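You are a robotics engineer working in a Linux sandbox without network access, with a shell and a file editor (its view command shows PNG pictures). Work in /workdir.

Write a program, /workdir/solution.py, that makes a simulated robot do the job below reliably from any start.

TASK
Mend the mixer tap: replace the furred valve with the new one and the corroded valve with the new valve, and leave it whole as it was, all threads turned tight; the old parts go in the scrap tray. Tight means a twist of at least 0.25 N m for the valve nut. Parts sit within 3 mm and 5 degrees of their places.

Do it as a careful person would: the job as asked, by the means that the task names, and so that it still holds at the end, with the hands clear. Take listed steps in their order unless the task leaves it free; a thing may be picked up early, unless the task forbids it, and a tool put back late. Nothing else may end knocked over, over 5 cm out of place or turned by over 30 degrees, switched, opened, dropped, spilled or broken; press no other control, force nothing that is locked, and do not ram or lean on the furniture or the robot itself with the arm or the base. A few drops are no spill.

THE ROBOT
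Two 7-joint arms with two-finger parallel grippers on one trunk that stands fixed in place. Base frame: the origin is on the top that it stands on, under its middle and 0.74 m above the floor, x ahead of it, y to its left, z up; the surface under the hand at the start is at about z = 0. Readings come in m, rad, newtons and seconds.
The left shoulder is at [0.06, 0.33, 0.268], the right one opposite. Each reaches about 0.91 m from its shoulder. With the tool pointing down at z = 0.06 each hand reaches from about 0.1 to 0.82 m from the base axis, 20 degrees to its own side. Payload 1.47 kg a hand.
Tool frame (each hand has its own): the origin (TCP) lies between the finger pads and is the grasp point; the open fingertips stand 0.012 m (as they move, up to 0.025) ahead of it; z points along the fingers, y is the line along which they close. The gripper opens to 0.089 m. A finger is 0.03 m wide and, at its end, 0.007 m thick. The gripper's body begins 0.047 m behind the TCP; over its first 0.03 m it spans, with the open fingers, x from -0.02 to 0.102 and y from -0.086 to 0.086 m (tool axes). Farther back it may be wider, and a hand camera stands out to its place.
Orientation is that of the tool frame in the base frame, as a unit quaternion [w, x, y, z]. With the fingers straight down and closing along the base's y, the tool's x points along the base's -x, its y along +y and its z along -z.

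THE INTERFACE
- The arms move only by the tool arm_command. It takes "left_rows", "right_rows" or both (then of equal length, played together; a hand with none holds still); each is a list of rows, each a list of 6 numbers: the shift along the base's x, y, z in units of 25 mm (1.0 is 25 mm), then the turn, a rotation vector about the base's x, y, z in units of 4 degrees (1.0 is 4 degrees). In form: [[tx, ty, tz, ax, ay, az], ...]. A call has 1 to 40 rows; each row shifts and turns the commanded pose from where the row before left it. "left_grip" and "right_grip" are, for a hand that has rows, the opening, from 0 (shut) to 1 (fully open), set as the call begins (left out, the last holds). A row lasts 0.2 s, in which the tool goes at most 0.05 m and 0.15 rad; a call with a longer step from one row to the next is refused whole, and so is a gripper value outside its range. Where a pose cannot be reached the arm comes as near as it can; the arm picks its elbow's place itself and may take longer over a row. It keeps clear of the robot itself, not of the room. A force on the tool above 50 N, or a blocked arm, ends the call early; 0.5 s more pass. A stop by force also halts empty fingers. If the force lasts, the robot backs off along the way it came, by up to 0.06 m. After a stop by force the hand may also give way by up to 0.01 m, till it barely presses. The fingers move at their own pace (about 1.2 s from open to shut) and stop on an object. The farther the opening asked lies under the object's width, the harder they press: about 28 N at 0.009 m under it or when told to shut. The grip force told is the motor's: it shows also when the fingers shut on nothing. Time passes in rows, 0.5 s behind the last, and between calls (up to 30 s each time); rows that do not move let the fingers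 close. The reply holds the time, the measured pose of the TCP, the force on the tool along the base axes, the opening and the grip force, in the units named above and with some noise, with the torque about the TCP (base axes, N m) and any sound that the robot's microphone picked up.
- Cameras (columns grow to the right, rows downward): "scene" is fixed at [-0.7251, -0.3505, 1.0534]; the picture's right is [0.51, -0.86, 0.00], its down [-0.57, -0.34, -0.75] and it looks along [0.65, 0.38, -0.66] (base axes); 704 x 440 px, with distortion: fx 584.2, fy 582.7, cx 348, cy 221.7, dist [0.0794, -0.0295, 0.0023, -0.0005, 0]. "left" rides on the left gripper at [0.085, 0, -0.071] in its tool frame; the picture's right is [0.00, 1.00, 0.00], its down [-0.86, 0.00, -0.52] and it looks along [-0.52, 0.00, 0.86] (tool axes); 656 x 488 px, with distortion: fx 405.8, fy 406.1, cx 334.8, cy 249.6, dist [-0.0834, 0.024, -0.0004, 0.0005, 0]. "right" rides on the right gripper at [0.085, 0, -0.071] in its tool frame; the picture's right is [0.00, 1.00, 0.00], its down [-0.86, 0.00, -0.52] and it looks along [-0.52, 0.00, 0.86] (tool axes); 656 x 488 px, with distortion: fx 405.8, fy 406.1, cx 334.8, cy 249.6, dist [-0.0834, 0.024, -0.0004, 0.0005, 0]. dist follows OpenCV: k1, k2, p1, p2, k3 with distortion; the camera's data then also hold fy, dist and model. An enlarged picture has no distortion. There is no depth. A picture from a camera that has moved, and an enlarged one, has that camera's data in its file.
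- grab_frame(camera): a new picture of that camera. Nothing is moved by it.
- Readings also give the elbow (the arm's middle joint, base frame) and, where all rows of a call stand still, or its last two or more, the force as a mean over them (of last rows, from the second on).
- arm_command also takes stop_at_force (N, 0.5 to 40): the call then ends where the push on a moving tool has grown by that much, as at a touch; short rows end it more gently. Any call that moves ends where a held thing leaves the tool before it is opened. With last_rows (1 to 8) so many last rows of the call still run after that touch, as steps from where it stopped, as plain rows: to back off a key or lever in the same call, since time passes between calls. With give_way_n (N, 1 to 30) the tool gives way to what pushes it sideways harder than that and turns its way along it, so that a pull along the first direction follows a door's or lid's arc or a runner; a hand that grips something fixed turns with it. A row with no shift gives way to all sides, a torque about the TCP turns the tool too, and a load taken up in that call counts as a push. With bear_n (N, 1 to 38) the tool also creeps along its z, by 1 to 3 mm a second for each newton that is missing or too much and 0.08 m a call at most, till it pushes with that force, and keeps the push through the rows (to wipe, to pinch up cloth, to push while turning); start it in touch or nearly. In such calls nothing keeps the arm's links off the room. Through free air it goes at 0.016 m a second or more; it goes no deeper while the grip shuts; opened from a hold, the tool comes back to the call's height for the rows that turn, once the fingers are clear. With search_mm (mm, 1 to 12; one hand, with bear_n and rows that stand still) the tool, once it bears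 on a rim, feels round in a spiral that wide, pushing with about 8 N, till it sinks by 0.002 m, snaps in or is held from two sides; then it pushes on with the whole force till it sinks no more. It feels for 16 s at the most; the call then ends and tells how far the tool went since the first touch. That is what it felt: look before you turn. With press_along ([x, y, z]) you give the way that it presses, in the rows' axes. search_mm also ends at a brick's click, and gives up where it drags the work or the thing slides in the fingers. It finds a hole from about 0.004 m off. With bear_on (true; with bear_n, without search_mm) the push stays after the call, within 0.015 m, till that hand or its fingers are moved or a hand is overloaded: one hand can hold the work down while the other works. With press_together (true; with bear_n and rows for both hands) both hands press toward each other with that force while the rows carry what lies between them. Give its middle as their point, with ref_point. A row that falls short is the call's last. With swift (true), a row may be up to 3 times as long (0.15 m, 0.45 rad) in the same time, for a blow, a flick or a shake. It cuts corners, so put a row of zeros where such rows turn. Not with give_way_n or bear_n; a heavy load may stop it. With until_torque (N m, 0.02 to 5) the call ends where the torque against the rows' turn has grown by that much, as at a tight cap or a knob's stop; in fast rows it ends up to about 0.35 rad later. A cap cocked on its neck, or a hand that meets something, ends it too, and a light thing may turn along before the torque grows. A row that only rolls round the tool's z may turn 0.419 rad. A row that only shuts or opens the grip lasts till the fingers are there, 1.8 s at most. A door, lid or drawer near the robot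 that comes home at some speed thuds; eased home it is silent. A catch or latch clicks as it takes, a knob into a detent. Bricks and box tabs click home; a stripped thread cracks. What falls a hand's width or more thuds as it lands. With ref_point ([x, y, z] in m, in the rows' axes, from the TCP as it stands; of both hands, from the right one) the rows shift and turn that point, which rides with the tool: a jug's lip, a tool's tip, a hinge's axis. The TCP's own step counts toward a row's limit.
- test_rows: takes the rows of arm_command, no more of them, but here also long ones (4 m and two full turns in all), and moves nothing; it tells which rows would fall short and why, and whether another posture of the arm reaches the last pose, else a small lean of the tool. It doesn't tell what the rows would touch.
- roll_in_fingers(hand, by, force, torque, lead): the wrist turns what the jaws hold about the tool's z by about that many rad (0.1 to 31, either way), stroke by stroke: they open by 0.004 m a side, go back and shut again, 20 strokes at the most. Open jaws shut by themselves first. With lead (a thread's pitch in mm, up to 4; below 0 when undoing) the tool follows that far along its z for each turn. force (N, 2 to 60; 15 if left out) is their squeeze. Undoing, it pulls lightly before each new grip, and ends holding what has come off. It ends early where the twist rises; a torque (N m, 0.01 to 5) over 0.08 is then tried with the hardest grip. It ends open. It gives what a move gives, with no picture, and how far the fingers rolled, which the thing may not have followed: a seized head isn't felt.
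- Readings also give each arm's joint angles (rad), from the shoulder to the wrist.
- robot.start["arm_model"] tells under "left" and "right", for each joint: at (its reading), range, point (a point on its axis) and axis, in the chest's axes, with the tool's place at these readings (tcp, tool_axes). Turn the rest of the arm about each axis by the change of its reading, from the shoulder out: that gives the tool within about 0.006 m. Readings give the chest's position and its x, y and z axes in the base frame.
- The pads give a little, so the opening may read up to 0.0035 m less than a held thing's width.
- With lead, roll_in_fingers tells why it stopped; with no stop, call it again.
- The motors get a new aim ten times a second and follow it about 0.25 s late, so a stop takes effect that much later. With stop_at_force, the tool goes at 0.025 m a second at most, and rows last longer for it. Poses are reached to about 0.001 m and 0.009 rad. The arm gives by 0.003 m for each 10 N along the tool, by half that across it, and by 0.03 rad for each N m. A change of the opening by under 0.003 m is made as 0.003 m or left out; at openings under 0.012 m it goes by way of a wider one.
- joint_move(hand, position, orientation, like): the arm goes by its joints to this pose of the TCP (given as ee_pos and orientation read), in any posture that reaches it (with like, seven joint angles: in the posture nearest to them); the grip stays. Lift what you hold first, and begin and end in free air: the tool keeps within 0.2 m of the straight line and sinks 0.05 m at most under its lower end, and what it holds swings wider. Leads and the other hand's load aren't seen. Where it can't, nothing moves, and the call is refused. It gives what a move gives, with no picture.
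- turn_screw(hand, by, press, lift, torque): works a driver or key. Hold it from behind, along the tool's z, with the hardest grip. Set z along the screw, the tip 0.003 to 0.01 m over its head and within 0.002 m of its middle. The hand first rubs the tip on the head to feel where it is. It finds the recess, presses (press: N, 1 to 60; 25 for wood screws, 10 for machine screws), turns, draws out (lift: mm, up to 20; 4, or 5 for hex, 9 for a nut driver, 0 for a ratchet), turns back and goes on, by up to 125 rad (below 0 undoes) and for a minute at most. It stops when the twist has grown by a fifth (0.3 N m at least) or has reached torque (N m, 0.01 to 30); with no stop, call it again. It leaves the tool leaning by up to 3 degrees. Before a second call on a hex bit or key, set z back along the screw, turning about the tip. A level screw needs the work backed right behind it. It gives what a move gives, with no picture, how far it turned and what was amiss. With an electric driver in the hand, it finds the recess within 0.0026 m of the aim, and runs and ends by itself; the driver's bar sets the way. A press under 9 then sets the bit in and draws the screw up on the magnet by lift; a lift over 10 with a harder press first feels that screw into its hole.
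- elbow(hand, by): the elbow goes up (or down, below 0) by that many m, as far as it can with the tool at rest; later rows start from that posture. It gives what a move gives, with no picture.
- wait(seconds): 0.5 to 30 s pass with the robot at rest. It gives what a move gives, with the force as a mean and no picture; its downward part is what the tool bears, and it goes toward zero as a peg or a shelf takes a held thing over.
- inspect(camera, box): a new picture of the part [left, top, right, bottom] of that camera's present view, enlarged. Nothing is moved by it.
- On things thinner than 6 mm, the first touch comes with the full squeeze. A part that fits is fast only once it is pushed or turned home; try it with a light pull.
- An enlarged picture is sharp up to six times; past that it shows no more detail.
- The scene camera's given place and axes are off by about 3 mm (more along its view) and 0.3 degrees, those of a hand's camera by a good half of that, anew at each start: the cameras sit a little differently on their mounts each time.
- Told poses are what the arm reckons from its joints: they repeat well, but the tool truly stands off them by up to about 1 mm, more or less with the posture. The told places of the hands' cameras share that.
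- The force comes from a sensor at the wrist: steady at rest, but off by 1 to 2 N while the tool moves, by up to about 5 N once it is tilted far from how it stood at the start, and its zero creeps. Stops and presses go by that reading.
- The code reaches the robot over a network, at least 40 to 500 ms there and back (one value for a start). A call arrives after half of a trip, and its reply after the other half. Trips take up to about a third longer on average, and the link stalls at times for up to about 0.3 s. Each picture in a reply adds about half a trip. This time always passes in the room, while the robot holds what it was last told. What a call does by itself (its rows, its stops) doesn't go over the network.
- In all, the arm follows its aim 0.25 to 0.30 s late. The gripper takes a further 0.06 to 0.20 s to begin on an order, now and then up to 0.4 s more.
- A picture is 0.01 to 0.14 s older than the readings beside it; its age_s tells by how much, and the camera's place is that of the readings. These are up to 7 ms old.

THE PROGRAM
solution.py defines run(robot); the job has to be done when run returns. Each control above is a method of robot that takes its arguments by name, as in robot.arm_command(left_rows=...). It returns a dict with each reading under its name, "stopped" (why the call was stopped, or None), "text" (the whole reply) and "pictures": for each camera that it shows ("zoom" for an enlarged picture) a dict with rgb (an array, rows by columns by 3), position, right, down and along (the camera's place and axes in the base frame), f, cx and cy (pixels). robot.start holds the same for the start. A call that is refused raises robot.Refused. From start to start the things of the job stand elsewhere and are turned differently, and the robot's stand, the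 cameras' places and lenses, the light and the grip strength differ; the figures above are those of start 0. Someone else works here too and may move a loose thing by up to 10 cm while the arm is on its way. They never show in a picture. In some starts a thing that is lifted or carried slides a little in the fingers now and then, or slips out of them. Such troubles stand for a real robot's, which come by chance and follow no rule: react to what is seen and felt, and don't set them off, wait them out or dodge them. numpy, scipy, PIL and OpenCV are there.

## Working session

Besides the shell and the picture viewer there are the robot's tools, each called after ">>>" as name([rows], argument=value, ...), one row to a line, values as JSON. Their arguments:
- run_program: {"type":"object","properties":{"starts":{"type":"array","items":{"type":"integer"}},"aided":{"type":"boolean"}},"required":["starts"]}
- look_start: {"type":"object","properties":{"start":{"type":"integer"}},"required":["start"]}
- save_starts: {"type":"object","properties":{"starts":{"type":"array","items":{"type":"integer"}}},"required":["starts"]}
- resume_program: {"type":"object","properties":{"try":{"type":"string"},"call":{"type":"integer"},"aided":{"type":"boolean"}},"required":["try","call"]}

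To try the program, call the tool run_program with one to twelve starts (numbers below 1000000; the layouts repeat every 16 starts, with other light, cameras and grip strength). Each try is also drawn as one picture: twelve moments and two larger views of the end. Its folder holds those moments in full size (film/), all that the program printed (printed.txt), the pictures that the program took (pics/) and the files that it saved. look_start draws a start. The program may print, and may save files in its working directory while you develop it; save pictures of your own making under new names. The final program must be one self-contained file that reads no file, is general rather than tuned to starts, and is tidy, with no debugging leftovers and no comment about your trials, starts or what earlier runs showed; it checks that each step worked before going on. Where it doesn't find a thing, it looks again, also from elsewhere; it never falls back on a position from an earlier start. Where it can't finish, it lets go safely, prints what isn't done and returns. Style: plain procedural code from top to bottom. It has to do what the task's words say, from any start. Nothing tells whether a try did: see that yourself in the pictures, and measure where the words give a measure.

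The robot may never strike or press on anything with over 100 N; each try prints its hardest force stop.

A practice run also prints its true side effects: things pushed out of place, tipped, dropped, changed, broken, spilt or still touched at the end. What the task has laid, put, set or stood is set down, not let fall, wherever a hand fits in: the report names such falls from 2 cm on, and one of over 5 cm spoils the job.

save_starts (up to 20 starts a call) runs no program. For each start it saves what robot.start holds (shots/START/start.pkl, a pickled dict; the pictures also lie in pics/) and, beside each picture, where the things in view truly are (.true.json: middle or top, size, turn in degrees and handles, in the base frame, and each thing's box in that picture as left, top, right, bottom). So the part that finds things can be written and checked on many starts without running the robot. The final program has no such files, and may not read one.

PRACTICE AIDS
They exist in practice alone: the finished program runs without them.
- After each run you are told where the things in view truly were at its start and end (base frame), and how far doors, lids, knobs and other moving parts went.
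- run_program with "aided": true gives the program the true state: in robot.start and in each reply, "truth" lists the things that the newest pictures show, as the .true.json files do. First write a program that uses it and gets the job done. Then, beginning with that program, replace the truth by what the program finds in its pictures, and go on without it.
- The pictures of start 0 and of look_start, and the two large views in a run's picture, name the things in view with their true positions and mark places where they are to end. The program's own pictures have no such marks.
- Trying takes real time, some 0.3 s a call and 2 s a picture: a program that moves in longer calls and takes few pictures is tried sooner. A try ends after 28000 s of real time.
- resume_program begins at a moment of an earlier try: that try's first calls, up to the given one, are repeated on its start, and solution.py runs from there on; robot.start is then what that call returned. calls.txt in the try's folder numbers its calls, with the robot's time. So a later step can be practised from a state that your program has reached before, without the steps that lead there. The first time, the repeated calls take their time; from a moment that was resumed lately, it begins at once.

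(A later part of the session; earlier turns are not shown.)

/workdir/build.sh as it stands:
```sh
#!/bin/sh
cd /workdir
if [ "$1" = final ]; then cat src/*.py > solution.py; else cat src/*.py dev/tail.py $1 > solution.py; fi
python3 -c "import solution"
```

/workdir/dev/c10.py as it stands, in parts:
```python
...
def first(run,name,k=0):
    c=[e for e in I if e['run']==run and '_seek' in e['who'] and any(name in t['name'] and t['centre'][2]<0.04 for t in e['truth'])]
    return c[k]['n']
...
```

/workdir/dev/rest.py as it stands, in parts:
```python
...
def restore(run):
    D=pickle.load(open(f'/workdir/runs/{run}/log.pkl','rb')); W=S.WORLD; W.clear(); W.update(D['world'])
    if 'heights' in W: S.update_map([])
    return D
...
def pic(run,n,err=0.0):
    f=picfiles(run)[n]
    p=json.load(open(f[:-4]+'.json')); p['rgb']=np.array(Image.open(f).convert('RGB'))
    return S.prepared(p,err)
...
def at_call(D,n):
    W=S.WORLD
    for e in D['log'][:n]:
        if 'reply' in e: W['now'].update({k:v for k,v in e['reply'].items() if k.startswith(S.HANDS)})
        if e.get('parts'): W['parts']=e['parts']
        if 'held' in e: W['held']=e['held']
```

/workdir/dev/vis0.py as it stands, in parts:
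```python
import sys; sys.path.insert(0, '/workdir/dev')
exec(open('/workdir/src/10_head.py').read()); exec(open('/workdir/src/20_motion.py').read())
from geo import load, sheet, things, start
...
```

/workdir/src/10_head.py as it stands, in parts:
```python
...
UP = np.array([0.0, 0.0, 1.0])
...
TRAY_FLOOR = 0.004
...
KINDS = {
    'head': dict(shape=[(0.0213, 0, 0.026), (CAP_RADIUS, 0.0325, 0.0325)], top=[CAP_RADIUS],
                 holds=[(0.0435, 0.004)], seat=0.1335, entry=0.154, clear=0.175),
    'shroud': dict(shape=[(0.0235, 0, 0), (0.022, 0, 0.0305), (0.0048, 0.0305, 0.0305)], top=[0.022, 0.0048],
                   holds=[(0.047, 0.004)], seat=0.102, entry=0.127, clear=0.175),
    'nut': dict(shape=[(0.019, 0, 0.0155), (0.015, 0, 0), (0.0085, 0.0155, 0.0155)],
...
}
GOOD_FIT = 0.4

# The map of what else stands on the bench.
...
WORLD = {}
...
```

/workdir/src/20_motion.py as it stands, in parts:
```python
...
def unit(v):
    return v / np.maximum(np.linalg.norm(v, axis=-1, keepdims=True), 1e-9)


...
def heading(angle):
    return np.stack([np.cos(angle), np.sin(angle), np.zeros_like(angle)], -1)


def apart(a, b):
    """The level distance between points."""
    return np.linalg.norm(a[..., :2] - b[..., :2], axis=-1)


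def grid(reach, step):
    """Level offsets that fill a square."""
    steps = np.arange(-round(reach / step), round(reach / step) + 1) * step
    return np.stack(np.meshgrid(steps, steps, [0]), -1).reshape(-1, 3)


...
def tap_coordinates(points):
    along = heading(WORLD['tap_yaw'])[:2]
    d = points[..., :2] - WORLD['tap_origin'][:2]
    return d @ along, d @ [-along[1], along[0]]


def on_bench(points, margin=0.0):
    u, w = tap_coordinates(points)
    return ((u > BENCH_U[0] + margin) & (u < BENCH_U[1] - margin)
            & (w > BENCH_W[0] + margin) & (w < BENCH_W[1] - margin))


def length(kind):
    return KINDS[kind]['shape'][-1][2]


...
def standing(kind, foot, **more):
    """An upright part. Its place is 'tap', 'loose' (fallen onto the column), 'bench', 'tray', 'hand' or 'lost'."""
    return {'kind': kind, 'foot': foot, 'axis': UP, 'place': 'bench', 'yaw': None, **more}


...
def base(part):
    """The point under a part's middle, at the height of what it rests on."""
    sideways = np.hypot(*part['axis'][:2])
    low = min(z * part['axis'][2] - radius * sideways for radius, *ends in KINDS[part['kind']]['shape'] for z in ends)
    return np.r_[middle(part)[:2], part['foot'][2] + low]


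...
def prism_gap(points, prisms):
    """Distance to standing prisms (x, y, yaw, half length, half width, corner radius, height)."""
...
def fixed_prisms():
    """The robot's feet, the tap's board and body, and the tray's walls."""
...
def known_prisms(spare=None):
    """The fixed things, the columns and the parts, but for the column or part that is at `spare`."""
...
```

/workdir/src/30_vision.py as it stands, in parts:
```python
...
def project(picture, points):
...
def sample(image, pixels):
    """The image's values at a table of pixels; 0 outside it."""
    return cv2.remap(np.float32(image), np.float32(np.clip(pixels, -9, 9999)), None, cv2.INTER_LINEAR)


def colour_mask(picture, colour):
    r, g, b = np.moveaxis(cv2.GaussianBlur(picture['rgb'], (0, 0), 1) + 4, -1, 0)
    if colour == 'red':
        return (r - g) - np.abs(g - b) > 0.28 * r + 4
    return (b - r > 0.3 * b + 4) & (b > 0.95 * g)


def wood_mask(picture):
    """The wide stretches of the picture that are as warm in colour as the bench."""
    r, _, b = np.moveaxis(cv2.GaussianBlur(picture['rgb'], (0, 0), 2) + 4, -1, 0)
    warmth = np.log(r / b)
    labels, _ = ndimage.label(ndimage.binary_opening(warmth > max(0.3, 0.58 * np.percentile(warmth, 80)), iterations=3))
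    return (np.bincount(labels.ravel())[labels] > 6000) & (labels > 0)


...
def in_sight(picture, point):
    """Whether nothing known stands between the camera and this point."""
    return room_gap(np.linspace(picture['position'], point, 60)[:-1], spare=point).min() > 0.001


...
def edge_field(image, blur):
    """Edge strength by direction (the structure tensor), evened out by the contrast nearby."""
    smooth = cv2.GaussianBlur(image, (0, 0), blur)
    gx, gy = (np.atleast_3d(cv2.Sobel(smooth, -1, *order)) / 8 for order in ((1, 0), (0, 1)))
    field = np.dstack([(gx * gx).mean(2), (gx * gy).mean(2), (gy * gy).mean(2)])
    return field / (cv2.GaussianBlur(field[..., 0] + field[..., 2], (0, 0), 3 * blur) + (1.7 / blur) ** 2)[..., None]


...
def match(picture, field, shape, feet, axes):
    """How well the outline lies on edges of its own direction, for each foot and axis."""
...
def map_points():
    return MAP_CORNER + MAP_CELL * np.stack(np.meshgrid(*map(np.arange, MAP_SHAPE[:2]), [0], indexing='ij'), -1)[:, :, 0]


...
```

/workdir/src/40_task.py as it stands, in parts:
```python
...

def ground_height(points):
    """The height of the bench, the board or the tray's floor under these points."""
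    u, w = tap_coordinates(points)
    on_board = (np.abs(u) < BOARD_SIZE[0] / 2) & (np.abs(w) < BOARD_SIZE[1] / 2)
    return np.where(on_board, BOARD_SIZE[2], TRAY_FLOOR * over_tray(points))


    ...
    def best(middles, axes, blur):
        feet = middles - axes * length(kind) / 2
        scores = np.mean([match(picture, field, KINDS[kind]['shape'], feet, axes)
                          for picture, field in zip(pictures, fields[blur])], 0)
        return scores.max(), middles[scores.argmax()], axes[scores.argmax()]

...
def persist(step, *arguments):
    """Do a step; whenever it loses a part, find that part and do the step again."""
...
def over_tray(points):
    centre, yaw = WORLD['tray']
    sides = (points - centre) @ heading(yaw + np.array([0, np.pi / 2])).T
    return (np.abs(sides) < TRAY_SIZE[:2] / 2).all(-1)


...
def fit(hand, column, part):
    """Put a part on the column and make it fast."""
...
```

```bash
cd /workdir && sed -n 300,385p src/40_task.py; cat dev/dataset.py; cat dev/index.py; cat dev/rest.py; ls dev runs | head -120
```

```text
        for _ in range(4):
            found.append((scores.max(), middles[scores.argmax()], axis))
            scores[apart(middles, middles[scores.argmax()]) < 0.02] = -1
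    return sorted(found, key=lambda sighting: -sighting[0])


def fit_freely(pictures, kind, centre, axis):
    """Shift and tilt a part until its outline suits all pictures. Returns its mean score, middle and axis."""
    def best(middles, axes, blur):
        feet = middles - axes * length(kind) / 2
        scores = np.mean([match(picture, field, KINDS[kind]['shape'], feet, axes)
                          for picture, field in zip(pictures, fields[blur])], 0)
        return scores.max(), middles[scores.argmax()], axes[scores.argmax()]

    fields = {blur: [edge_field(picture['rgb'], blur) for picture in pictures] for blur in (3, 1.5)}
    ray = pictures[0]['position'] - centre
    middles = centre + np.arange(-centre[2] + 0.007, 0.17 - centre[2], 0.002)[:, None] * ray / ray[2]
    score, centre, axis = best(middles, np.tile(axis, (len(middles), 1)), 3)
    for size, blur in [(3, 3)] * 3 + [(1.5, 3), (1.5, 1.5), (1, 1.5), (0.5, 1.5), (0.3, 1.5)]:
        change = size * WORLD['dice'].normal(0, 1, (2, 300, 3)) * np.linspace(0, 1, 300)[:, None] ** 0.5
        score, centre, axis = best(centre + 0.001 * change[0], unit(axis + 0.06 * change[1]), blur)
    return score, centre, axis


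def seek(part):
    """Find a part again: by touch if it may have fallen onto the column, else by looking round where it was."""
    kind, centre = part['kind'], part['foot'] * [1, 1, 0]
    ruled_out = part.setdefault('ruled_out', [])
    column = WORLD['column']['axis']
    if apart(centre, column) < 0.06 and all(apart(column, place) > 0.01 for place in ruled_out):
        rest = KINDS[kind]['seat'] + THREAD_PITCH * THREAD_TURNS * (kind == 'nut')
        return part.update(place='loose', foot=column + rest * UP, axis=UP, yaw=WORLD['tap_yaw'] if kind == 'head' else None)
    eyes, tried = [], []
    for offset in [np.zeros(3)] * 2 + list(0.2 * heading(np.arange(6) * np.pi / 3)):
        picture = view(centre + offset, 0.36, eyes)
        if picture is None:
            continue
        eyes.append(picture['position'])
        found = sightings(picture, part, centre + offset, 0.16)
        for _ in range(2):
            found = [sighting for sighting in found if all(apart(sighting[1], place) > 0.015 for place in tried)]
            if not found:
                break
            spot, pictures = found[0][1], [picture]
            tried.append(spot)
            for _ in range(2):
                pictures += filter(None, [view(spot, 0.22, [other['position'] for other in pictures], 0.5)])
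            starts = [sighting for sighting in found if apart(sighting[1], spot) < 0.015][:5]
            starts += [(0, start[1], -start[2]) for start in starts]
            score, spot, axis = max((fit_freely(pictures, kind, *start[1:]) for start in starts), key=lambda fit: fit[0])
            if score > 0.5:
                axis = UP * np.sign(axis[2]) if abs(axis[2]) > 0.985 else axis
                part.update(foot=spot - axis * length(kind) / 2, axis=axis, yaw=None)
                return part.update(place='tray' if in_tray(base(part)) else 'bench')
    raise Trouble('the %s was not found again' % part['name'])


def persist(step, *arguments):
    """Do a step; whenever it loses a part, find that part and do the step again."""
    for _ in range(15):
        try:
            for part in WORLD['parts']:
                if part['place'] == 'lost':
                    seek(part)
            return step(*arguments)
        except Lost as loss:
            print(loss)
    raise Trouble('parts keep getting lost')


# ---------------------------------------------------------------- work at a column

def seat_point(column, kind):
    return column['axis'] + KINDS[kind]['seat'] * UP


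def turning_yaws(hand, column):
    """The longest run of yaws, in rising order, through which the hand can turn the nut."""
    yaws = bearing(column['axis'] - SHOULDER[hand]) + np.linspace(-1, 1, 29) * (MAX_TWIST - 0.3)
    poses = grip_poses(standing('nut', seat_point(column, 'nut')), yaws)
    cost = cramp(clearances(hand, poses, jaw_gap('nut'), spare=column['axis']))
    labels, count = ndimage.label(cost < cost.min() + 0.8)
    return max((yaws[labels == label] for label in range(1, count + 1)), key=len, default=yaws[:0])


def hand_cost(hand, column):


DEV_DROP = 0.22; DEV_MAXDROPS = 12; DEV_TILT = 0.8; DEV_EACH = 1
def _true_part(part):
    kind = part['kind']
    c = [t for t in _T['truth'] if 'centre' in t and kind in t['name'] and 'block' not in t['name'] and (kind != 'valve' or 'nut' not in t['name'])]
    if kind == 'valve': c = [t for t in c if ('new' in t['name']) == ('new' in part['name'])]
    others = [middle(p) for p in WORLD['parts'] if p is not part and p['kind'] == kind and p['place'] not in ('lost', 'hand')]
    c = [t for t in c if all(np.linalg.norm(np.array(t['centre']) - o) > 0.02 for o in others)]
    return min(c, key=lambda t: apart(np.array(t['centre']), part['foot']), default=None)
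def _seek(part):
    kind, centre = part['kind'], part['foot'] * [1, 1, 0]
    eyes, t = [], None
    for offset in [np.zeros(3)] * 2 + list(0.25 * heading(np.arange(6) * np.pi / 3)):
        picture = view(centre + offset, 0.36, eyes)
        if picture is None: continue
        eyes.append(picture['position']); update_map([picture])
        t = _true_part(part)
        if not t and len(eyes) == 2:
            call('grab_frame', camera='scene'); t = _true_part(part)
        if t: break
    column = WORLD['column']['axis']
    if not t or apart(np.array(t['centre']), column) < 0.006:
        print('   ONCOLUMN', t)
        if len(part.get('ruled_out', [])) > 1: raise Trouble('stuck on column')
        rest = KINDS[kind]['seat'] + THREAD_PITCH * THREAD_TURNS * (kind == 'nut')
        return part.update(place='loose', foot=column + rest * UP, axis=UP, yaw=WORLD['tap_yaw'] if kind == 'head' else None)
    spot = np.array(t['centre'])
    pictures = list(filter(None, [view(spot * [1, 1, 0] + _DROP.uniform(-0.1, 0.1, 3) * [1, 1, 0], 0.40, eyes)]))
    update_map(pictures)
    for _ in range(2):
        pictures += filter(None, [view(spot, 0.22, [other['position'] for other in pictures], 0.5)])
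    t = _true_part(part) or t; spot = np.array(t['centre'])
    tilt = np.radians(t['tilt'])
    axes = np.sin(tilt) * heading(np.arange(36) * np.pi / 18) + np.cos(tilt) * UP
    scores = np.mean([match(p, edge_field(p['rgb'], 2), KINDS[kind]['shape'], spot - axes * length(kind) / 2, axes) for p in pictures], 0)
    score, spot2, axis = max((fit_freely(pictures, kind, spot, axes[i]) for i in np.argsort(-scores)[:3]), key=lambda f: f[0] - 30 * np.linalg.norm(f[1] - spot))
    print('   TRUE', t, 'fit', round(score, 2), spot2.round(4), axis.round(2))
    if np.linalg.norm(spot2 - spot) > 0.005: spot2, axis = spot, axes[scores.argmax()]
    axis = UP * np.sign(axis[2]) if abs(axis[2]) > 0.985 else axis
    part.update(foot=spot2 - axis * length(kind) / 2, axis=axis, yaw=None, true=t)
    part.update(place='tray' if in_tray(base(part)) else 'bench')
from rest import *
import os
def build():
    old=pickle.load(open('/tmp/index.pkl','rb')) if os.path.exists('/tmp/index.pkl') else []
    done={e['run'] for e in old}
    for d in sorted(glob.glob('/workdir/runs/*')):
        run=os.path.basename(d)
        if run in done or int(run[:3])<24 or not os.path.exists(d+'/log.pkl'): continue
        D=pickle.load(open(d+'/log.pkl','rb'))
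        try: files=picfiles(run)
        except AssertionError as e: print(run,'mismatch',e); continue
        for n,f in files.items():
            e=D['log'][n-1]
            if e['reply'].get('truth') and e['args']['camera']!='scene':
                old.append(dict(run=run,n=n,file=f,who=e['who'],truth=e['reply']['truth'],hand=e['args']['camera'],held=bool(e['held'])))
    pickle.dump(old,open('/tmp/index.pkl','wb')); return old
def load(e):
    p=json.load(open(e['file'][:-4]+'.json')); p['rgb']=np.array(Image.open(e['file']).convert('RGB')); return S.prepared(p)
def kind_of(t):
    n=t['name']
    return 'head' if 'head' in n else 'shroud' if 'shroud' in n else 'nut' if 'nut' in n else 'valve' if 'valve' in n and 'block' not in n else None
if __name__=='__main__':
    I=build(); import collections
    print(len(I),collections.Counter(e['who'].split('<')[1] for e in I))
import pickle,sys,numpy as np,json
sys.path.insert(0,'/workdir')
import solution as S
from scipy import ndimage
from PIL import Image
np.set_printoptions(suppress=True,precision=3,linewidth=200)
def restore(run):
    D=pickle.load(open(f'/workdir/runs/{run}/log.pkl','rb')); W=S.WORLD; W.clear(); W.update(D['world'])
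    if 'heights' in W: S.update_map([])
    return D
import glob,functools
@functools.lru_cache(None)
def picfiles(run):
    L=pickle.load(open(f'/workdir/runs/{run}/log.pkl','rb'))['log']
    ns=[i+1 for i,e in enumerate(L) if e['name'] in ('grab_frame','inspect') and 'reply' in e]
    fs=sorted((f for f in glob.glob(f'/workdir/runs/{run}/pics/*.png') if '/000_' not in f),key=lambda f:int(f.split('/')[-1].split('_')[0]))
    assert len(ns)==len(fs),(len(ns),len(fs))
    return dict(zip(ns,fs))
def pic(run,n,err=0.0):
    f=picfiles(run)[n]
    p=json.load(open(f[:-4]+'.json')); p['rgb']=np.array(Image.open(f).convert('RGB'))
    return S.prepared(p,err)
def mont(items,cols,path='/tmp/m.png',scale=1):
    import cv2
    ims=[cv2.resize(np.uint8(pic(*i)['rgb']) if isinstance(i,tuple) else np.uint8(i),None,fx=scale,fy=scale,interpolation=cv2.INTER_AREA if scale<1 else cv2.INTER_CUBIC) for i in items]
    import geo; geo.sheet(ims,cols,path)
def at_call(D,n):
    W=S.WORLD
    for e in D['log'][:n]:
        if 'reply' in e: W['now'].update({k:v for k,v in e['reply'].items() if k.startswith(S.HANDS)})
        if e.get('parts'): W['parts']=e['parts']
        if 'held' in e: W['held']=e['held']
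dev:
a1.py
a2.py
a3.py
b1.py
b2.py
b3.py
b4.py
b5.py
b6.py
c0.py
c1.py
c10.py
c11.py
c2.py
c3.py
c4.py
c5.py
c6.py
c7.py
c8.py
c9.py
dataset.py
e1.py
e10.py
e11.py
e12.py
e13.py
e14.py
e2.py
e3.py
e4.py
e5.py
e6.py
e7.py
e8.py
e9.py
ev.sh
geo.py
index.py
kin0.py
lib.py
m.png
m2.png
mock.py
mont.py
rest.py
scenes0.png
scenes1.png
sum.sh
t1.py
t2.py
t3.py
tail.py
vis0.py
x.py

runs:
002_start12
003_start12
004_start12
005_start12
006_start12
007_start12
008_start12
009_start12
010_start12
011_start12
012_start12
013_start12
014_start12
015_start12
016_start12
017_start9
018_start9
019_start0
019_start5
020_start16
020_start21
021_start3
022_start0
023_start0
024_start0
024_start1
024_start10
024_start12
024_start13
024_start14
024_start2
024_start3
024_start4
024_start7
024_start8
024_start9
025_start32
025_start33
025_start34
025_start39
025_start41
025_start42
026_start17
026_start19
026_start22
026_start43
026_start47
026_start48
027_start20
027_start23
027_start25
027_start28
027_start29
027_start30
027_start40
027_start53
```

```bash
cd /workdir && ./build.sh dev/dataset.py && cat dev/c10.py; echo ------; cat dev/c11.py; echo -----; cat dev/ev.sh; cat dev/sum.sh; echo ----; cat dev/mock.py; cd dev && python3 index.py
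```

```text
from index import *
import cv2
I=build()
def maps(p):
    r,g,b=np.moveaxis(np.log(cv2.GaussianBlur(p['rgb'],(0,0),1.2)+8),-1,0)
    wood=S.wood_mask(p)
    return np.median((r-g)[wood])-(r-g),(g-b)-np.median((g-b)[wood])
sel=[('027_start23',87),('027_start25',138),('026_start17',None),('027_start40',None)]
def first(run,name,k=0):
    c=[e for e in I if e['run']==run and '_seek' in e['who'] and any(name in t['name'] and t['centre'][2]<0.04 for t in e['truth'])]
    return c[k]['n']
sel[2]=('026_start17',first('026_start17','furred',0)); sel[3]=('027_start40',first('027_start40','furred',0))
ims=[]
for run,n in sel:
    p=pic(run,n); c,g=maps(p)
    ims+=[p['rgb'],np.dstack([np.clip(128+c*500,0,255)]*3),np.dstack([np.clip(128+g*250,0,255)]*3)]
mont(ims,3,scale=0.72)
------
from index import *
import cv2,collections
I=build()
def tints(p):
    r,g,b=np.moveaxis(np.log(cv2.GaussianBlur(p['rgb'],(0,0),1.2)+8),-1,0)
    wood=S.wood_mask(p)&~S.colour_mask(p,'red')
    return (g-r)-np.median(np.r_[(g-r)[wood],0]),(g-b)-np.median(np.r_[(g-b)[wood],0])
R=collections.defaultdict(list)
for e in I:
    if 'view' not in e['who']: continue
    ts=[t for t in e['truth'] if 'centre' in t and (kind_of(t) or 'block' in t['name']) and t['centre'][2]<0.05]
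    if not ts: continue
    p=load(e); c,g=tints(p); dark=p['rgb'].mean(2)<0.45*np.median(p['rgb'].mean(2))
    for t in ts:
        k=kind_of(t) or 'valve'; m=np.array(t['centre']); 
        if k=='valve' and t['tilt']==0 and 'block' not in t['name']: m[2]-=0.02
        px=S.project(p,m); d=(m-p['position'])@p['along']
        if not(30<px[0]<626 and 30<px[1]<(300 if abs(px[0]-328)>110 else 440)) or d>0.55 or 'box' in t and 0: continue
        s=0.5*S.girth(k)*p['f']/d*(1.5 if k=='valve' else 1)
        v=[S.sample(cv2.GaussianBlur(np.float32(mask),(0,0),s),px[None,None])[0,0] for mask in (c>0.1,c>0.14,g>0.25,g>0.35,S.colour_mask(p,'blue'))]
        R[t['name'].replace('hot ','').replace('cold ',''),'up' if t['tilt']<20 else 'inv' if t['tilt']>140 else 'lie'].append(v+[e['n'],int(e['run'][:3]),int(e['run'].split('start')[1])])
for k,v in sorted(R.items()):
    v=np.array(v); print(k,len(v),*['%s %s'%(n,np.percentile(v[:,i],[3,15,50,97]).round(2)) for i,n in enumerate(['c10','c14','g25','g35','blue'])])
pickle.dump(dict(R),open('/tmp/R.pkl','wb'))
-----
#!/bin/sh
for d in /workdir/runs/$1*; do echo "== $(basename $d)"; grep -v "^  [0-9]\|FIT\|free\|^ *$\|SEEK\|INHAND" $d/printed.txt | sed -e "s/'size.*'yaw/ yaw/; s/'foot_top_z[^}]*}//; s/{'name': //; s/'centre': //; s/slipped out of the fingers/slip/" | cut -c1-150 | tr '\n' '|' | sed 's/|   DROP/\n DROP/g; s/|   / > /g'; echo; done
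#!/bin/sh
# summary of a run number
for d in /workdir/runs/$1_*; do echo "== $(basename $d) $(grep -c ' test ' $d/printed.txt) short tests, $(grep -c REFUSED $d/printed.txt) refused, $(grep cpu $d/printed.txt)"; grep -v '^ ' $d/printed.txt | grep -v '^cpu' | cut -c1-200; grep -h "SEEK\|DROP\|Error" $d/printed.txt | cut -c1-200; done
----
import pickle,sys,time,types,numpy as np,glob
from scipy.spatial.transform import Rotation as R
S=types.ModuleType('S'); exec(compile(''.join(open(f).read() for f in sorted(glob.glob('/workdir/src/*.py'))),'solution.py','exec'),S.__dict__)
np.set_printoptions(suppress=True,precision=3,linewidth=200)
class Robot:
    class Refused(Exception): pass
    def __init__(s,start): s.start=start; s.now={k:v for k,v in start.items() if k.startswith(('left','right'))}; s.n=0; s.rows=0; s.maxz=[]
    def rep(s,text=''): s.n+=1; return dict(s.now,text=text,stopped=None)
    def put(s,h,p,q):
        s.now[h+'_ee_pos']=list(p); s.now[h+'_orientation']=list(np.roll(q.as_quat(),1)); S.WORLD['now'].update(s.now)
        s.now[h+'_joint angles']=list(S.posture(h,S.here(h)[None])[0][0])
    def arm_command(s,**a):
        h='left' if 'left_rows' in a else 'right'; p=np.array(s.now[h+'_ee_pos']); q=R.from_quat(np.roll(s.now[h+'_orientation'],-1))
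        for r in a[h+'_rows']:
            assert np.linalg.norm(r[:3])*0.025<=0.05 and (np.radians(4*np.linalg.norm(r[3:]))<=0.15 or (np.linalg.norm(r[3:5])<0.3 and np.radians(4*abs(r[5]))<0.41)),r
            p=p+0.025*np.array(r[:3]); q=R.from_rotvec(np.radians(4*np.array(r[3:])))*q; s.rows+=1
        if h+'_grip' in a: s.now[h+'_opening']=a[h+'_grip']*0.089 or s.width
        s.put(h,p,q); return s.rep()
    def joint_move(s,hand,position,orientation,like): s.put(hand,position,R.from_quat(np.roll(orientation,-1))); return s.rep()
    def test_rows(s,**a): return s.rep('every row is in reach')
def wrap(name,pre=None,post=None):
    f=getattr(S,name)
    def g(*a,**k):
        if pre: pre(*a,**k)
        r=f(*a,**k)
        if post: post(r,*a,**k)
        return r
    setattr(S,name,g)
def setup(s):
    D=pickle.load(open(f'/workdir/runs/024_start{s}/log.pkl','rb')); W=S.WORLD; W.clear(); w=D['world']; rb=Robot(D['start'])
    W.update(robot=rb,now=dict(rb.now),parts=[],columns=[],held={},dice=np.random.default_rng(0),camera_error={h:np.zeros(3) for h in S.HANDS},**{k:w[k] for k in ('tap_origin','tap_yaw','tray','heights','bare')})
    S.list_columns(); S.update_map([])
    first=next(e for e in D['log'] if e.get('parts') and 'measure_column' in e['who'])
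    for p in first['parts']:
        if p['name']=='new valve': W['parts'].append(S.standing('valve',p['foot'],name='new valve'))
    rb.now.update({k:v for k,v in first['reply'].items() if k.startswith(('left','right'))}); W['now'].update(rb.now)
    return rb
S.snap=lambda h:None; S.look_again=lambda h,p:None; S.bare_reach=lambda *a:np.ones((1,1)); S.see_tray=lambda p:None
S.map_round=lambda p:None; S.fit_place=lambda pic,part,r:(part['foot'],2); S.flat_yaw=lambda p,h,g:g; S.press_cap=lambda *a:None; S.holds_fast=lambda *a:True
def _sd(hand,column,yaws):
    del S.WORLD['held'][hand]; column['nut'].update(place='tap',foot=S.seat_point(column,'nut')); S.straight(hand,S.hovering('nut',S.here(hand))); return True
S.screw_down=_sd
wrap('close_on',pre=lambda h,p,pose,w:setattr(S.WORLD['robot'],'width',w))
wrap('unscrew',pre=lambda h,c:(setattr(S.WORLD['robot'],'width',0.0385),print(' stroke %.0f'%np.degrees(np.ptp(S.turning_yaws(h,c))),end='')))
wrap('pick_up',post=lambda g,part,*a:print(' | %s %s c%.0f s%d%s'%(part['name'],g['hand'][0],g['cost'],g['stops'],'' if not any(g['style']) else ' (%.0f,%d,%g)'%(np.degrees(g['style'][0]),*g['style'][1:])),end=''))
wrap('let_go',pre=lambda h,place,z:place=='bench' and print(' ->%s'%S.here(h)[:2].round(2),end=''))
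wrap('route',post=lambda r,h,g,*a:r is None and print(' NOROUTE',h[0],g,end=''))
if __name__=='__main__':
  for s in map(int,sys.argv[1:]):
    t=time.time(); rb=setup(s); print('\n==',s,end='')
    try:
        for c in S.WORLD['columns']: S.mend(c)
        for h in S.HANDS: S.stand_back(h)
    except S.Trouble as e: print('\nTROUBLE',e)
    print('\n  calls',rb.n,'rows',rb.rows,'%.0f s'%(time.time()-t))
1272 Counter({'view': 483, 'look_again': 177, 'measure_column': 163, 'park': 162, 'pick_up': 87, 'put_on': 72, 'pull_off': 51, 'scrap': 50, 'see_tray': 16, 'tap_pictures': 11})
```

```bash
cd /workdir/dev && python3 c10.py && ./ev.sh 027 | cut -c1-260 | head -90
```

```text
== 027_start20
   DROP hot head [ 0.256  0.14   0.163  0.786 -0.002]|the hot head slip > ONCOLUMN 'hot tap head', [0.255, 0.14, 0.15],  yaw': -90.0, 'tilt': 0, 
 DROP hot shroud [0.341 0.27  0.159 1.631 0.376]|the hot shroud slip > TRUE 'tap shroud', [0.361, 0.234, 0.015],  yaw': 29.0, 'tilt': 180,  fit 0.77 [0.3595 0.2344 0.0155] [-0.06 -0.03 -1.  ]
 DROP hot nut [ 0.38  -0.09   0.034 -2.883 -0.   ]|the hot nut slip > TRUE 'valve nut', [0.381, -0.089, 0.008],  yaw': -42.0, 'tilt': 0,  fit 1.13 [ 0.381  -0.09    0.0092] [ 0.   -0.01  1.  ]
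 DROP hot valve [ 0.256  0.14   0.174 -0.52   0.001]|the hot valve slip > ONCOLUMN 'furred valve', [0.255, 0.14, 0.121],  yaw': -85.0, 'tilt': 0, 
 DROP cold shroud [ 0.47   0.14   0.28   0.261 -0.008]|the cold shroud slip > TRUE 'tap shroud', [0.461, 0.158, 0.015],  yaw': 14.0, 'tilt': 0,  fit 0.97 [0.4606 0.1574 0.0151] [0.   0.06 1.  ]
 DROP cold valve [ 0.254 -0.041  0.164 -1.044  0.002]|the cold valve slip > ONCOLUMN 'corroded valve', [0.255, -0.04, 0.121],  yaw': -93.0, 'tilt': 0, 
 DROP cold nut [ 0.389 -0.04   0.051 -1.827 -0.003]|the cold nut slip > TRUE 'valve nut', [0.388, -0.04, 0.008],  yaw': 146.0, 'tilt': 0,  fit 1.3 [ 0.3871 -0.0399  0.0073] [ 0.05 -0.08  1.  ]|the cold nut was not between the fingers > TRUE 'valve nut', [0.377
== 027_start23
   DROP hot head [0.35  0.04  0.184 0.722 0.323]|the hot head slip > TRUE 'hot tap head', [0.351, 0.114, 0.019],  yaw': 169.0, 'tilt': 153,  fit 0.69 [0.3477 0.1219 0.0214] [-0.15 -0.01 -0.99]
 DROP hot shroud [ 0.204 -0.01   0.137  1.562  0.003]|the hot shroud slip > ONCOLUMN 'tap shroud', [0.205, -0.01, 0.117],  yaw': -90.0, 'tilt': 0, |the hot shroud slip > ONCOLUMN 'tap shroud', [0.205, -0.01, 0.117],  yaw': -90.0, 'tilt': 0, |the hot shroud was
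== 027_start25
   DROP hot head [ 0.255  0.142  0.172  0.781 -0.002]|the hot head slip > ONCOLUMN 'hot tap head', [0.255, 0.14, 0.151],  yaw': -90.0, 'tilt': 0, 
 DROP hot shroud [ 0.51   0.138  0.22   0.755 -0.175]|the hot shroud slip > TRUE 'tap shroud', [0.51, 0.139, 0.207],  yaw': -135.0, 'tilt': 0,  fit 0.16 [0.5988 0.124  0.1537] [-0.4  -0.24  0.88]|the hot shroud is not where it was > TRUE 'tap shroud', [0.51, 0
== 027_start28
   DROP hot shroud [ 0.36   0.261  0.059  1.305 -0.009]|the hot shroud slip > TRUE 'tap shroud', [0.36, 0.259, 0.015],  yaw': -106.0, 'tilt': 0,  fit 1.01 [0.361  0.2592 0.0162] [ 0.02 -0.01  1.  ]
 DROP hot valve [ 0.256  0.09   0.148 -1.839 -0.004]|the hot valve slip > ONCOLUMN 'furred valve', [0.255, 0.09, 0.121],  yaw': -90.0, 'tilt': 0, 
 DROP new valve [ 0.131  0.191  0.076  1.045 -0.002]|the new valve slip > TRUE 'new valve', [0.121, 0.148, 0.012],  yaw': 167.0, 'tilt': 90,  fit 0.6 [0.1221 0.1478 0.0127] [-0.22 -0.97 -0.01]|the new valve slip > TRUE 'new valve', [0.681, 0.141, 0.012],  yaw'
 DROP hot nut [ 0.255  0.089  0.189 -2.659 -0.002]|the hot nut slip > ONCOLUMN 'valve nut', [0.255, 0.09, 0.116],  yaw': -26.0, 'tilt': 0, 
 DROP hot head [0.4   0.14  0.063 0.786 0.007]|the hot head slip > TRUE 'hot tap head', [0.409, 0.149, 0.016],  yaw': -68.0, 'tilt': 0,  fit 0.75 [0.4097 0.1504 0.0159] [-0.   -0.11  0.99]
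 DROP cold head [ 0.253 -0.09   0.172 -1.569  0.001]|the cold head slip > ONCOLUMN 'cold tap head', [0.255, -0.09, 0.151],  yaw': -87.0, 'tilt': 0, |the cold shroud slip > ONCOLUMN 'tap shroud', [0.255, -0.09, 0.117],  yaw': -96.0, 'tilt': 0, 
 DROP cold shroud [ 0.253 -0.09   0.153 -1.574 -0.004]|the cold shroud slip > ONCOLUMN 'tap shroud', [0.255, -0.09, 0.117],  yaw': -97.0, 'tilt': 0, 
 DROP cold nut [ 0.255 -0.088  0.138  1.368  0.006]|the cold nut slip > ONCOLUMN 'valve nut', [0.255, -0.09, 0.114],  yaw': 122.0, 'tilt': 0, |not finished: the right arm was stopped on its way|cpu 176|
== 027_start29
   DROP hot head [ 0.255  0.041  0.197  0.781 -0.004]|the hot head slip > ONCOLUMN 'hot tap head', [0.255, 0.04, 0.151],  yaw': -92.0, 'tilt': 0, 
 DROP hot shroud [ 0.256  0.041  0.137  1.565 -0.001]|the hot shroud slip > ONCOLUMN 'tap shroud', [0.255, 0.04, 0.117],  yaw': -90.0, 'tilt': 0, 
 DROP hot valve [ 0.215 -0.346  0.219 -0.532  0.   ]|the hot valve slip|not finished: the left arm was stopped on its way|cpu 26|
== 027_start30
   DROP hot head [ 0.254  0.189  0.163  0.786 -0.004]|the hot head slip > ONCOLUMN 'hot tap head', [0.255, 0.19, 0.15],  yaw': -90.0, 'tilt': 0, |the hot head slip > ONCOLUMN 'hot tap head', [0.255, 0.19, 0.151],  yaw': -96.0, 'tilt': 0, 
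 DROP hot nut [0.15  0.089 0.033 2.885 0.002]|the hot nut slip > TRUE 'valve nut', [0.15, 0.09, 0.008],  yaw': -74.0, 'tilt': 0,  fit 1.2 [0.1498 0.0887 0.0086] [ 0.   -0.01  1.  ]
 DROP new valve [0.254 0.189 0.149 1.045 0.   ]|the new valve slip > ONCOLUMN 'new valve', [0.255, 0.19, 0.121],  yaw': 75.0, 'tilt': 0, |the new valve slip > TRUE 'new valve', [0.322, 0.11, 0.012],  yaw': -11.0, 'tilt': 90,  fit 0.45 [0.3209 0.1118 0.0109] [-
== 027_start40
   DROP hot head [ 0.253 -0.009  0.196  0.784 -0.002]|the hot head slip > ONCOLUMN 'hot tap head', [0.255, -0.01, 0.151],  yaw': -101.0, 'tilt': 0, 
 DROP hot shroud [ 0.254 -0.01   0.139  1.571  0.001]|the hot shroud slip > ONCOLUMN 'tap shroud', [0.254, -0.01, 0.117],  yaw': -90.0, 'tilt': 0, |the hot nut slip > TRUE 'valve nut', [0.462, 0.1, 0.008],  yaw': 175.0, 'tilt': 0,  fit 1.26 [0.461  0.1006 0.00
 DROP hot valve [ 0.254 -0.009  0.184  1.069  0.083]|the hot valve slip > TRUE 'furred valve', [0.047, 0.07, 0.012],  yaw': -123.0, 'tilt': 90,  fit 0.69 [0.0465 0.0702 0.0131] [-0.84  0.54  0.01]
 DROP new valve [ 0.254 -0.01   0.151  1.043  0.002]|the new valve slip > ONCOLUMN 'new valve', [0.255, -0.01, 0.121],  yaw': 71.0, 'tilt': 0, |the hot head was not between the fingers > TRUE 'hot tap head', [0.423, -0.026, 0.016],  yaw': -118.0, 'tilt': 0,  f
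 DROP cold head [ 0.255 -0.19   0.163 -0.789  0.002]|the cold head slip > ONCOLUMN 'cold tap head', [0.255, -0.19, 0.15],  yaw': -90.0, 'tilt': 0, |the cold shroud slip > ONCOLUMN 'tap shroud', [0.255, -0.189, 0.117],  yaw': -92.0, 'tilt': 0, 
 DROP cold shroud [ 0.256 -0.19   0.203 -1.576  0.004]|the cold shroud slip > TRUE 'tap shroud', [0.246, -0.193, 0.136],  yaw': -81.0, 'tilt': 31,  fit 0.92 [ 0.2472 -0.1932  0.1369] [-0.51 -0.14  0.85]
 DROP cold nut [ 0.255 -0.19   0.205  1.284  0.003]|the cold nut slip > ONCOLUMN 'valve nut', [0.255, -0.19, 0.116],  yaw': -20.0, 'tilt': 0, 
 DROP cold valve [ 0.254 -0.187  0.15  -1.308  0.263]|the cold valve slip > ONCOLUMN 'corroded valve', [0.255, -0.19, 0.121],  yaw': -88.0, 'tilt': 0, |cpu 106|
== 027_start53
   DROP hot head [ 0.412 -0.096  0.185  0.004  0.002]|the hot head slip > ONCOLUMN 'hot tap head', [0.41, -0.095, 0.151],  yaw': 6.0, 'tilt': 0, 
 DROP hot shroud [ 0.41  -0.096  0.184 -0.263  0.006]|the hot shroud slip > ONCOLUMN 'tap shroud', [0.41, -0.095, 0.141],  yaw': -15.0, 'tilt': 17, 
 DROP hot nut [0.24  0.012 0.036 1.049 0.005]|the hot nut slip > TRUE 'valve nut', [0.239, 0.011, 0.008],  yaw': -54.0, 'tilt': 0,  fit 1.25 [0.2396 0.0107 0.0094] [0.01 0.02 1.  ]
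 DROP hot valve [ 0.407 -0.1    0.156  0.78   0.485]|the hot valve slip > ONCOLUMN 'furred valve', [0.41, -0.095, 0.121],  yaw': -1.0, 'tilt': 0, 
 DROP new valve [ 0.123 -0.098  0.14  -0.983  0.335]|the new valve slip > TRUE 'new valve', [0.049, -0.062, 0.012],  yaw': -112.0, 'tilt': 90,  fit 0.68 [ 0.0496 -0.0621  0.0147] [-0.93  0.37 -0.04]
 DROP cold head [ 0.591 -0.096  0.22   0.719 -0.319]|the cold head slip > TRUE 'cold tap head', [0.3, 0.224, 0.022],  yaw': -112.0, 'tilt': 90,  fit 0.49 [0.3016 0.2236 0.022 ] [-0.93  0.37  0.01]
 DROP cold shroud [ 0.591 -0.096  0.184 -0.004 -0.004]|the cold shroud slip > TRUE 'tap shroud', [0.596, -0.088, 0.136],  yaw': -1.0, 'tilt': 31,  fit 0.95 [ 0.5975 -0.0889  0.1364] [0.35 0.39 0.85]
 DROP cold nut [ 0.591 -0.096  0.204  2.907  0.001]|the cold nut slip > ONCOLUMN 'valve nut', [0.59, -0.095, 0.116],  yaw': 71.0, 'tilt': 0, 
 DROP cold valve [ 0.591 -0.105  0.149  1.574  0.697]|the cold valve slip > ONCOLUMN 'corroded valve', [0.59, -0.095, 0.121],  yaw': -2.0, 'tilt': 0, |cpu 124|
```

View /tmp/m.png

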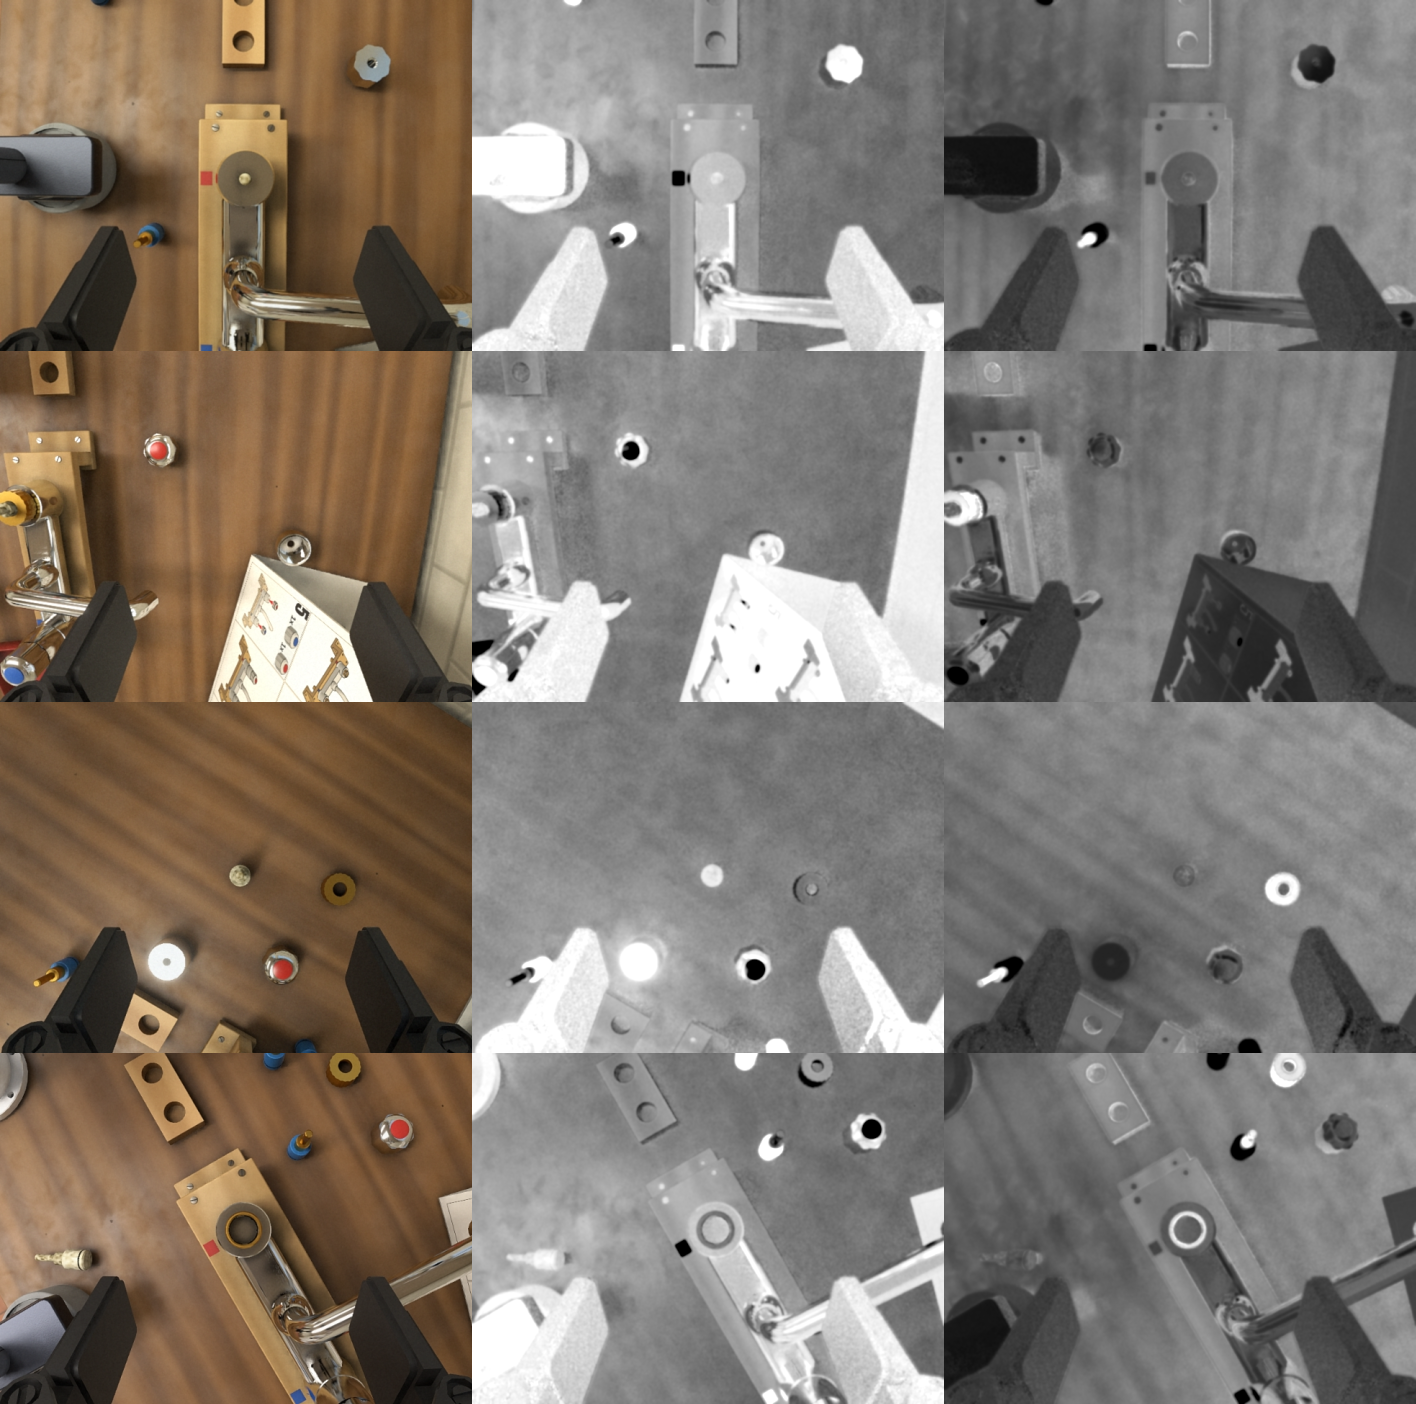

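```bash
cd /workdir && cp -r src old/src_027 && python3 - <<'EOF'
s=open('src/40_task.py').read()
a=s.index("def ground_height(points):"); b=s.index("def persist(step")
new='''def ground_height(points, kind):
    """The height of what a part of this kind would rest on at these points."""
    tops = [prism[-1] * (prism_gap(points * [1, 1, 0], [prism]) <= 0) for prism in fixed_prisms()]
    on_column = apart(points, WORLD['column']['axis']) < 0.02
    return np.max(tops + [TRAY_FLOOR * over_tray(points), KINDS[kind]['seat'] * on_column], 0)


def with_clues(picture, part, point):
    """A picture with its edges, and with the share round each pixel of a colour that sets the part off from wood."""
    r, g, b = np.moveaxis(np.log(cv2.GaussianBlur(picture['rgb'], (0, 0), 1.2) + 8), -1, 0)
    tint, least = (g - b, 0.25) if part['kind'] == 'nut' else (g - r, 0.1)
    mask = tint > least + np.median(np.r_[tint[wood_mask(picture) & ~colour_mask(picture, 'red')], 0])
    size = 0.009 * picture['f'] / np.linalg.norm(point - picture['position'])
    cap = colour_mask(picture, part['colour']) if part['kind'] == 'head' else np.zeros_like(mask)
    if part['kind'] == 'valve':
        mask &= (ndimage.distance_transform_edt(~colour_mask(picture, 'blue')) < size) == (part['name'] == 'new valve')
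    share, surround, cap = (cv2.GaussianBlur(np.float32(image), (0, 0), blur * size)
                            for image, blur in ((mask | cap, 1), (mask, 4), (cap, 0.4)))
    return dict(picture, share=share * (surround < 0.75), cap=cap,
                edges={blur: edge_field(picture['rgb'], blur) for blur in (3, 1.5)})


def resemblance(pictures, kind, feet, axes, blur):
    """For each foot and axis, how well a part's outline and colours suit the pictures."""
    scores = np.zeros(len(feet))
    for picture in pictures:
        share, cap = (sample(picture[clue], project(picture, feet + along * axes)[None])[0]
                      for clue, along in (('share', CORE), ('cap', length(kind))))
        facing, some = ((picture['position'] - feet) * axes).sum(1) > 0, share >= min(0.15, share.max())
        edges = match(picture, picture['edges'][blur], KINDS[kind]['shape'], feet[some], axes[some])
        scores[some] += np.minimum(share[some] / 0.3, 1) * edges + 0.3 * (cap * facing)[some]
    return scores / len(pictures)


def rough_fits(pictures, kind, spot, lifts):
    """(score, foot, axis) of the best fit round a spot for each way that a part may rest, the best first."""
    spots = spot * [1, 1, 0] + grid(0.015, 0.003)
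    spots = np.vstack([spots + (ground_height(spots, kind) + lift)[:, None] * UP for lift in lifts])
    fits = []
    for axis in [UP, -UP, *heading(np.arange(24) * np.pi / 12), *unit(2 * UP + heading(np.arange(8) * np.pi / 4))]:
        feet = spots - CORE * axis * [1, 1, 0] - base(standing(kind, 0 * UP, axis=axis))[2] * UP
        scores = resemblance(pictures, kind, feet, np.tile(axis, (len(feet), 1)), 3)
        fits.append((scores.max(), feet[scores.argmax()], axis))
    return sorted(fits, key=lambda fit: -fit[0])


def fit_freely(pictures, kind, foot, axis):
    """Shift and tilt a part until it suits all pictures best. Returns (score, foot, axis)."""
    for size, blur in [(3, 3)] * 3 + [(1.5, 3), (1.5, 1.5), (1, 1.5), (0.5, 1.5), (0.3, 1.5)]:
        change = size * WORLD['dice'].normal(0, 1, (2, 300, 3)) * np.linspace(0, 1, 300)[:, None] ** 0.5
        axes = unit(axis + 0.06 * change[1])
        feet = foot + 0.001 * change[0] + CORE * (axis - axes)
        scores = resemblance(pictures, kind, feet, axes, blur)
        foot, axis = feet[scores.argmax()], axes[scores.argmax()]
    return scores.max(), foot, axis


def sightings(picture, kind):
    """(score, spot) for the places where a picture shows something like a part that is not known, the best first."""
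    spots = map_points()
    spots = spots + (ground_height(spots, kind) + CORE)[..., None] * UP
    share = sample(picture['share'], project(picture, spots)) * on_bench(spots, -0.02)
    share *= (prism_gap(spots, known_prisms()) > 0.004) | (apart(spots, WORLD['column']['axis']) < 0.012)
    found = []
    while share.max() > 0.2:
        spot = spots.reshape(-1, 3)[share.argmax()]
        share[apart(spots, spot) < 0.022] = 0
        if in_sight(picture, spot):
            score, foot, axis = rough_fits([picture], kind, spot, [0])[0]
            found.append((score, foot + CORE * axis))
    return sorted(found, key=lambda sighting: -sighting[0])


def seek(part):
    pass


'''
open('src/40_task.py','w').write(s[:a]+new+s[b:])
h=open('src/10_head.py').read()
h=h.replace("GOOD_FIT = 0.4\n","CORE = 0.012  # from any part's foot to the middle of its thick end\nGOOD_FIT = 0.4\n")
open('src/10_head.py','w').write(h)
EOF
./build.sh final
cat > dev/s1.py <<'EOF'
from rest import *
import os,time
def episodes():
    for d in sorted(glob.glob('/workdir/runs/02[6-9]*')+glob.glob('/workdir/runs/0[3-9]*')):
        run=os.path.basename(d); D=restore(run)
        for k in D['seeks']:
            ns=[n for n in range(k['first'],k['last']+1) if D['log'][n-1]['name']=='grab_frame' and D['log'][n-1]['args']['camera']!='scene']
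            if not ns: continue
            at_call(D,ns[0]); W=S.WORLD; W['tray']=D['log'][ns[0]-1]['tray']
            cols=W['columns']; done=sum(p['place']=='tap' for p in W['parts'] if p['name'].startswith('cold'))
            W['column']=cols[0] if done==4 and not k['part']['name'].startswith('cold') else cols[1]
            yield run,D,k,ns
def get(run,D,n):
    e=D['log'][n-1]; h=e['args']['camera']
    from scipy.spatial.transform import Rotation as R
    return pic(run,n,R.from_quat(np.roll(e['reply'][h+'_orientation'],-1)).apply(e['err'][h]))
def target(p):
    return p['position']+p['along']*p['position'][2]/-p['along'][2]
if __name__=='__main__':
  for run,D,k,ns in episodes():
    part=k['part']; t=part.get('true'); kind=part['kind']
    wide=ns[:-2] if t else ns
    out=[]
    for n in wide[:4]:
        p=get(run,D,n); t0=time.time(); f=S.sightings(S.with_clues(p,part,target(p)),kind)
        tru=np.array(t['centre']) if t else np.full(3,9.)
        rank=[i for i,(s,spot) in enumerate(f) if S.apart(spot,tru)<0.03]
        fa=[(s,spot) for i,(s,spot) in enumerate(f) if i not in rank]
        px=S.project(p,tru)
        out.append('n%d %s false %s (%d)'%(n,'r%d %.2f'%(rank[0],f[rank[0]][0]) if rank else '-' if not t else 'MISS%s'%px.round(),'%.2f%s'%(fa[0][0],np.array([*S.tap_coordinates(fa[0][1]),fa[0][1][2]]).round(2)) if fa else '',len(f)))
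    print(run,part['name'],t and 't%d z%.2f'%(t['tilt'],t['centre'][2]),' | '.join(out),'%.1fs'%(time.time()-t0),flush=True)
EOF
cd dev && timeout 570 python3 s1.py 2>&1 | sed 's/_start/_/; s/  */ /g'
```

```text
Traceback (most recent call last):
 File "/workdir/dev/s1.py", line 25, in <module>
 p=get(run,D,n); t0=time.time(); f=S.sightings(S.with_clues(p,part,target(p)),kind)
 File "/workdir/dev/s1.py", line 16, in get
 return pic(run,n,R.from_quat(np.roll(e['reply'][h+'_orientation'],-1)).apply(e['err'][h]))
 ~~~~~~~~~~^^^^^^^^^^^^^^^^^^
KeyError: 'left_orientation'
```

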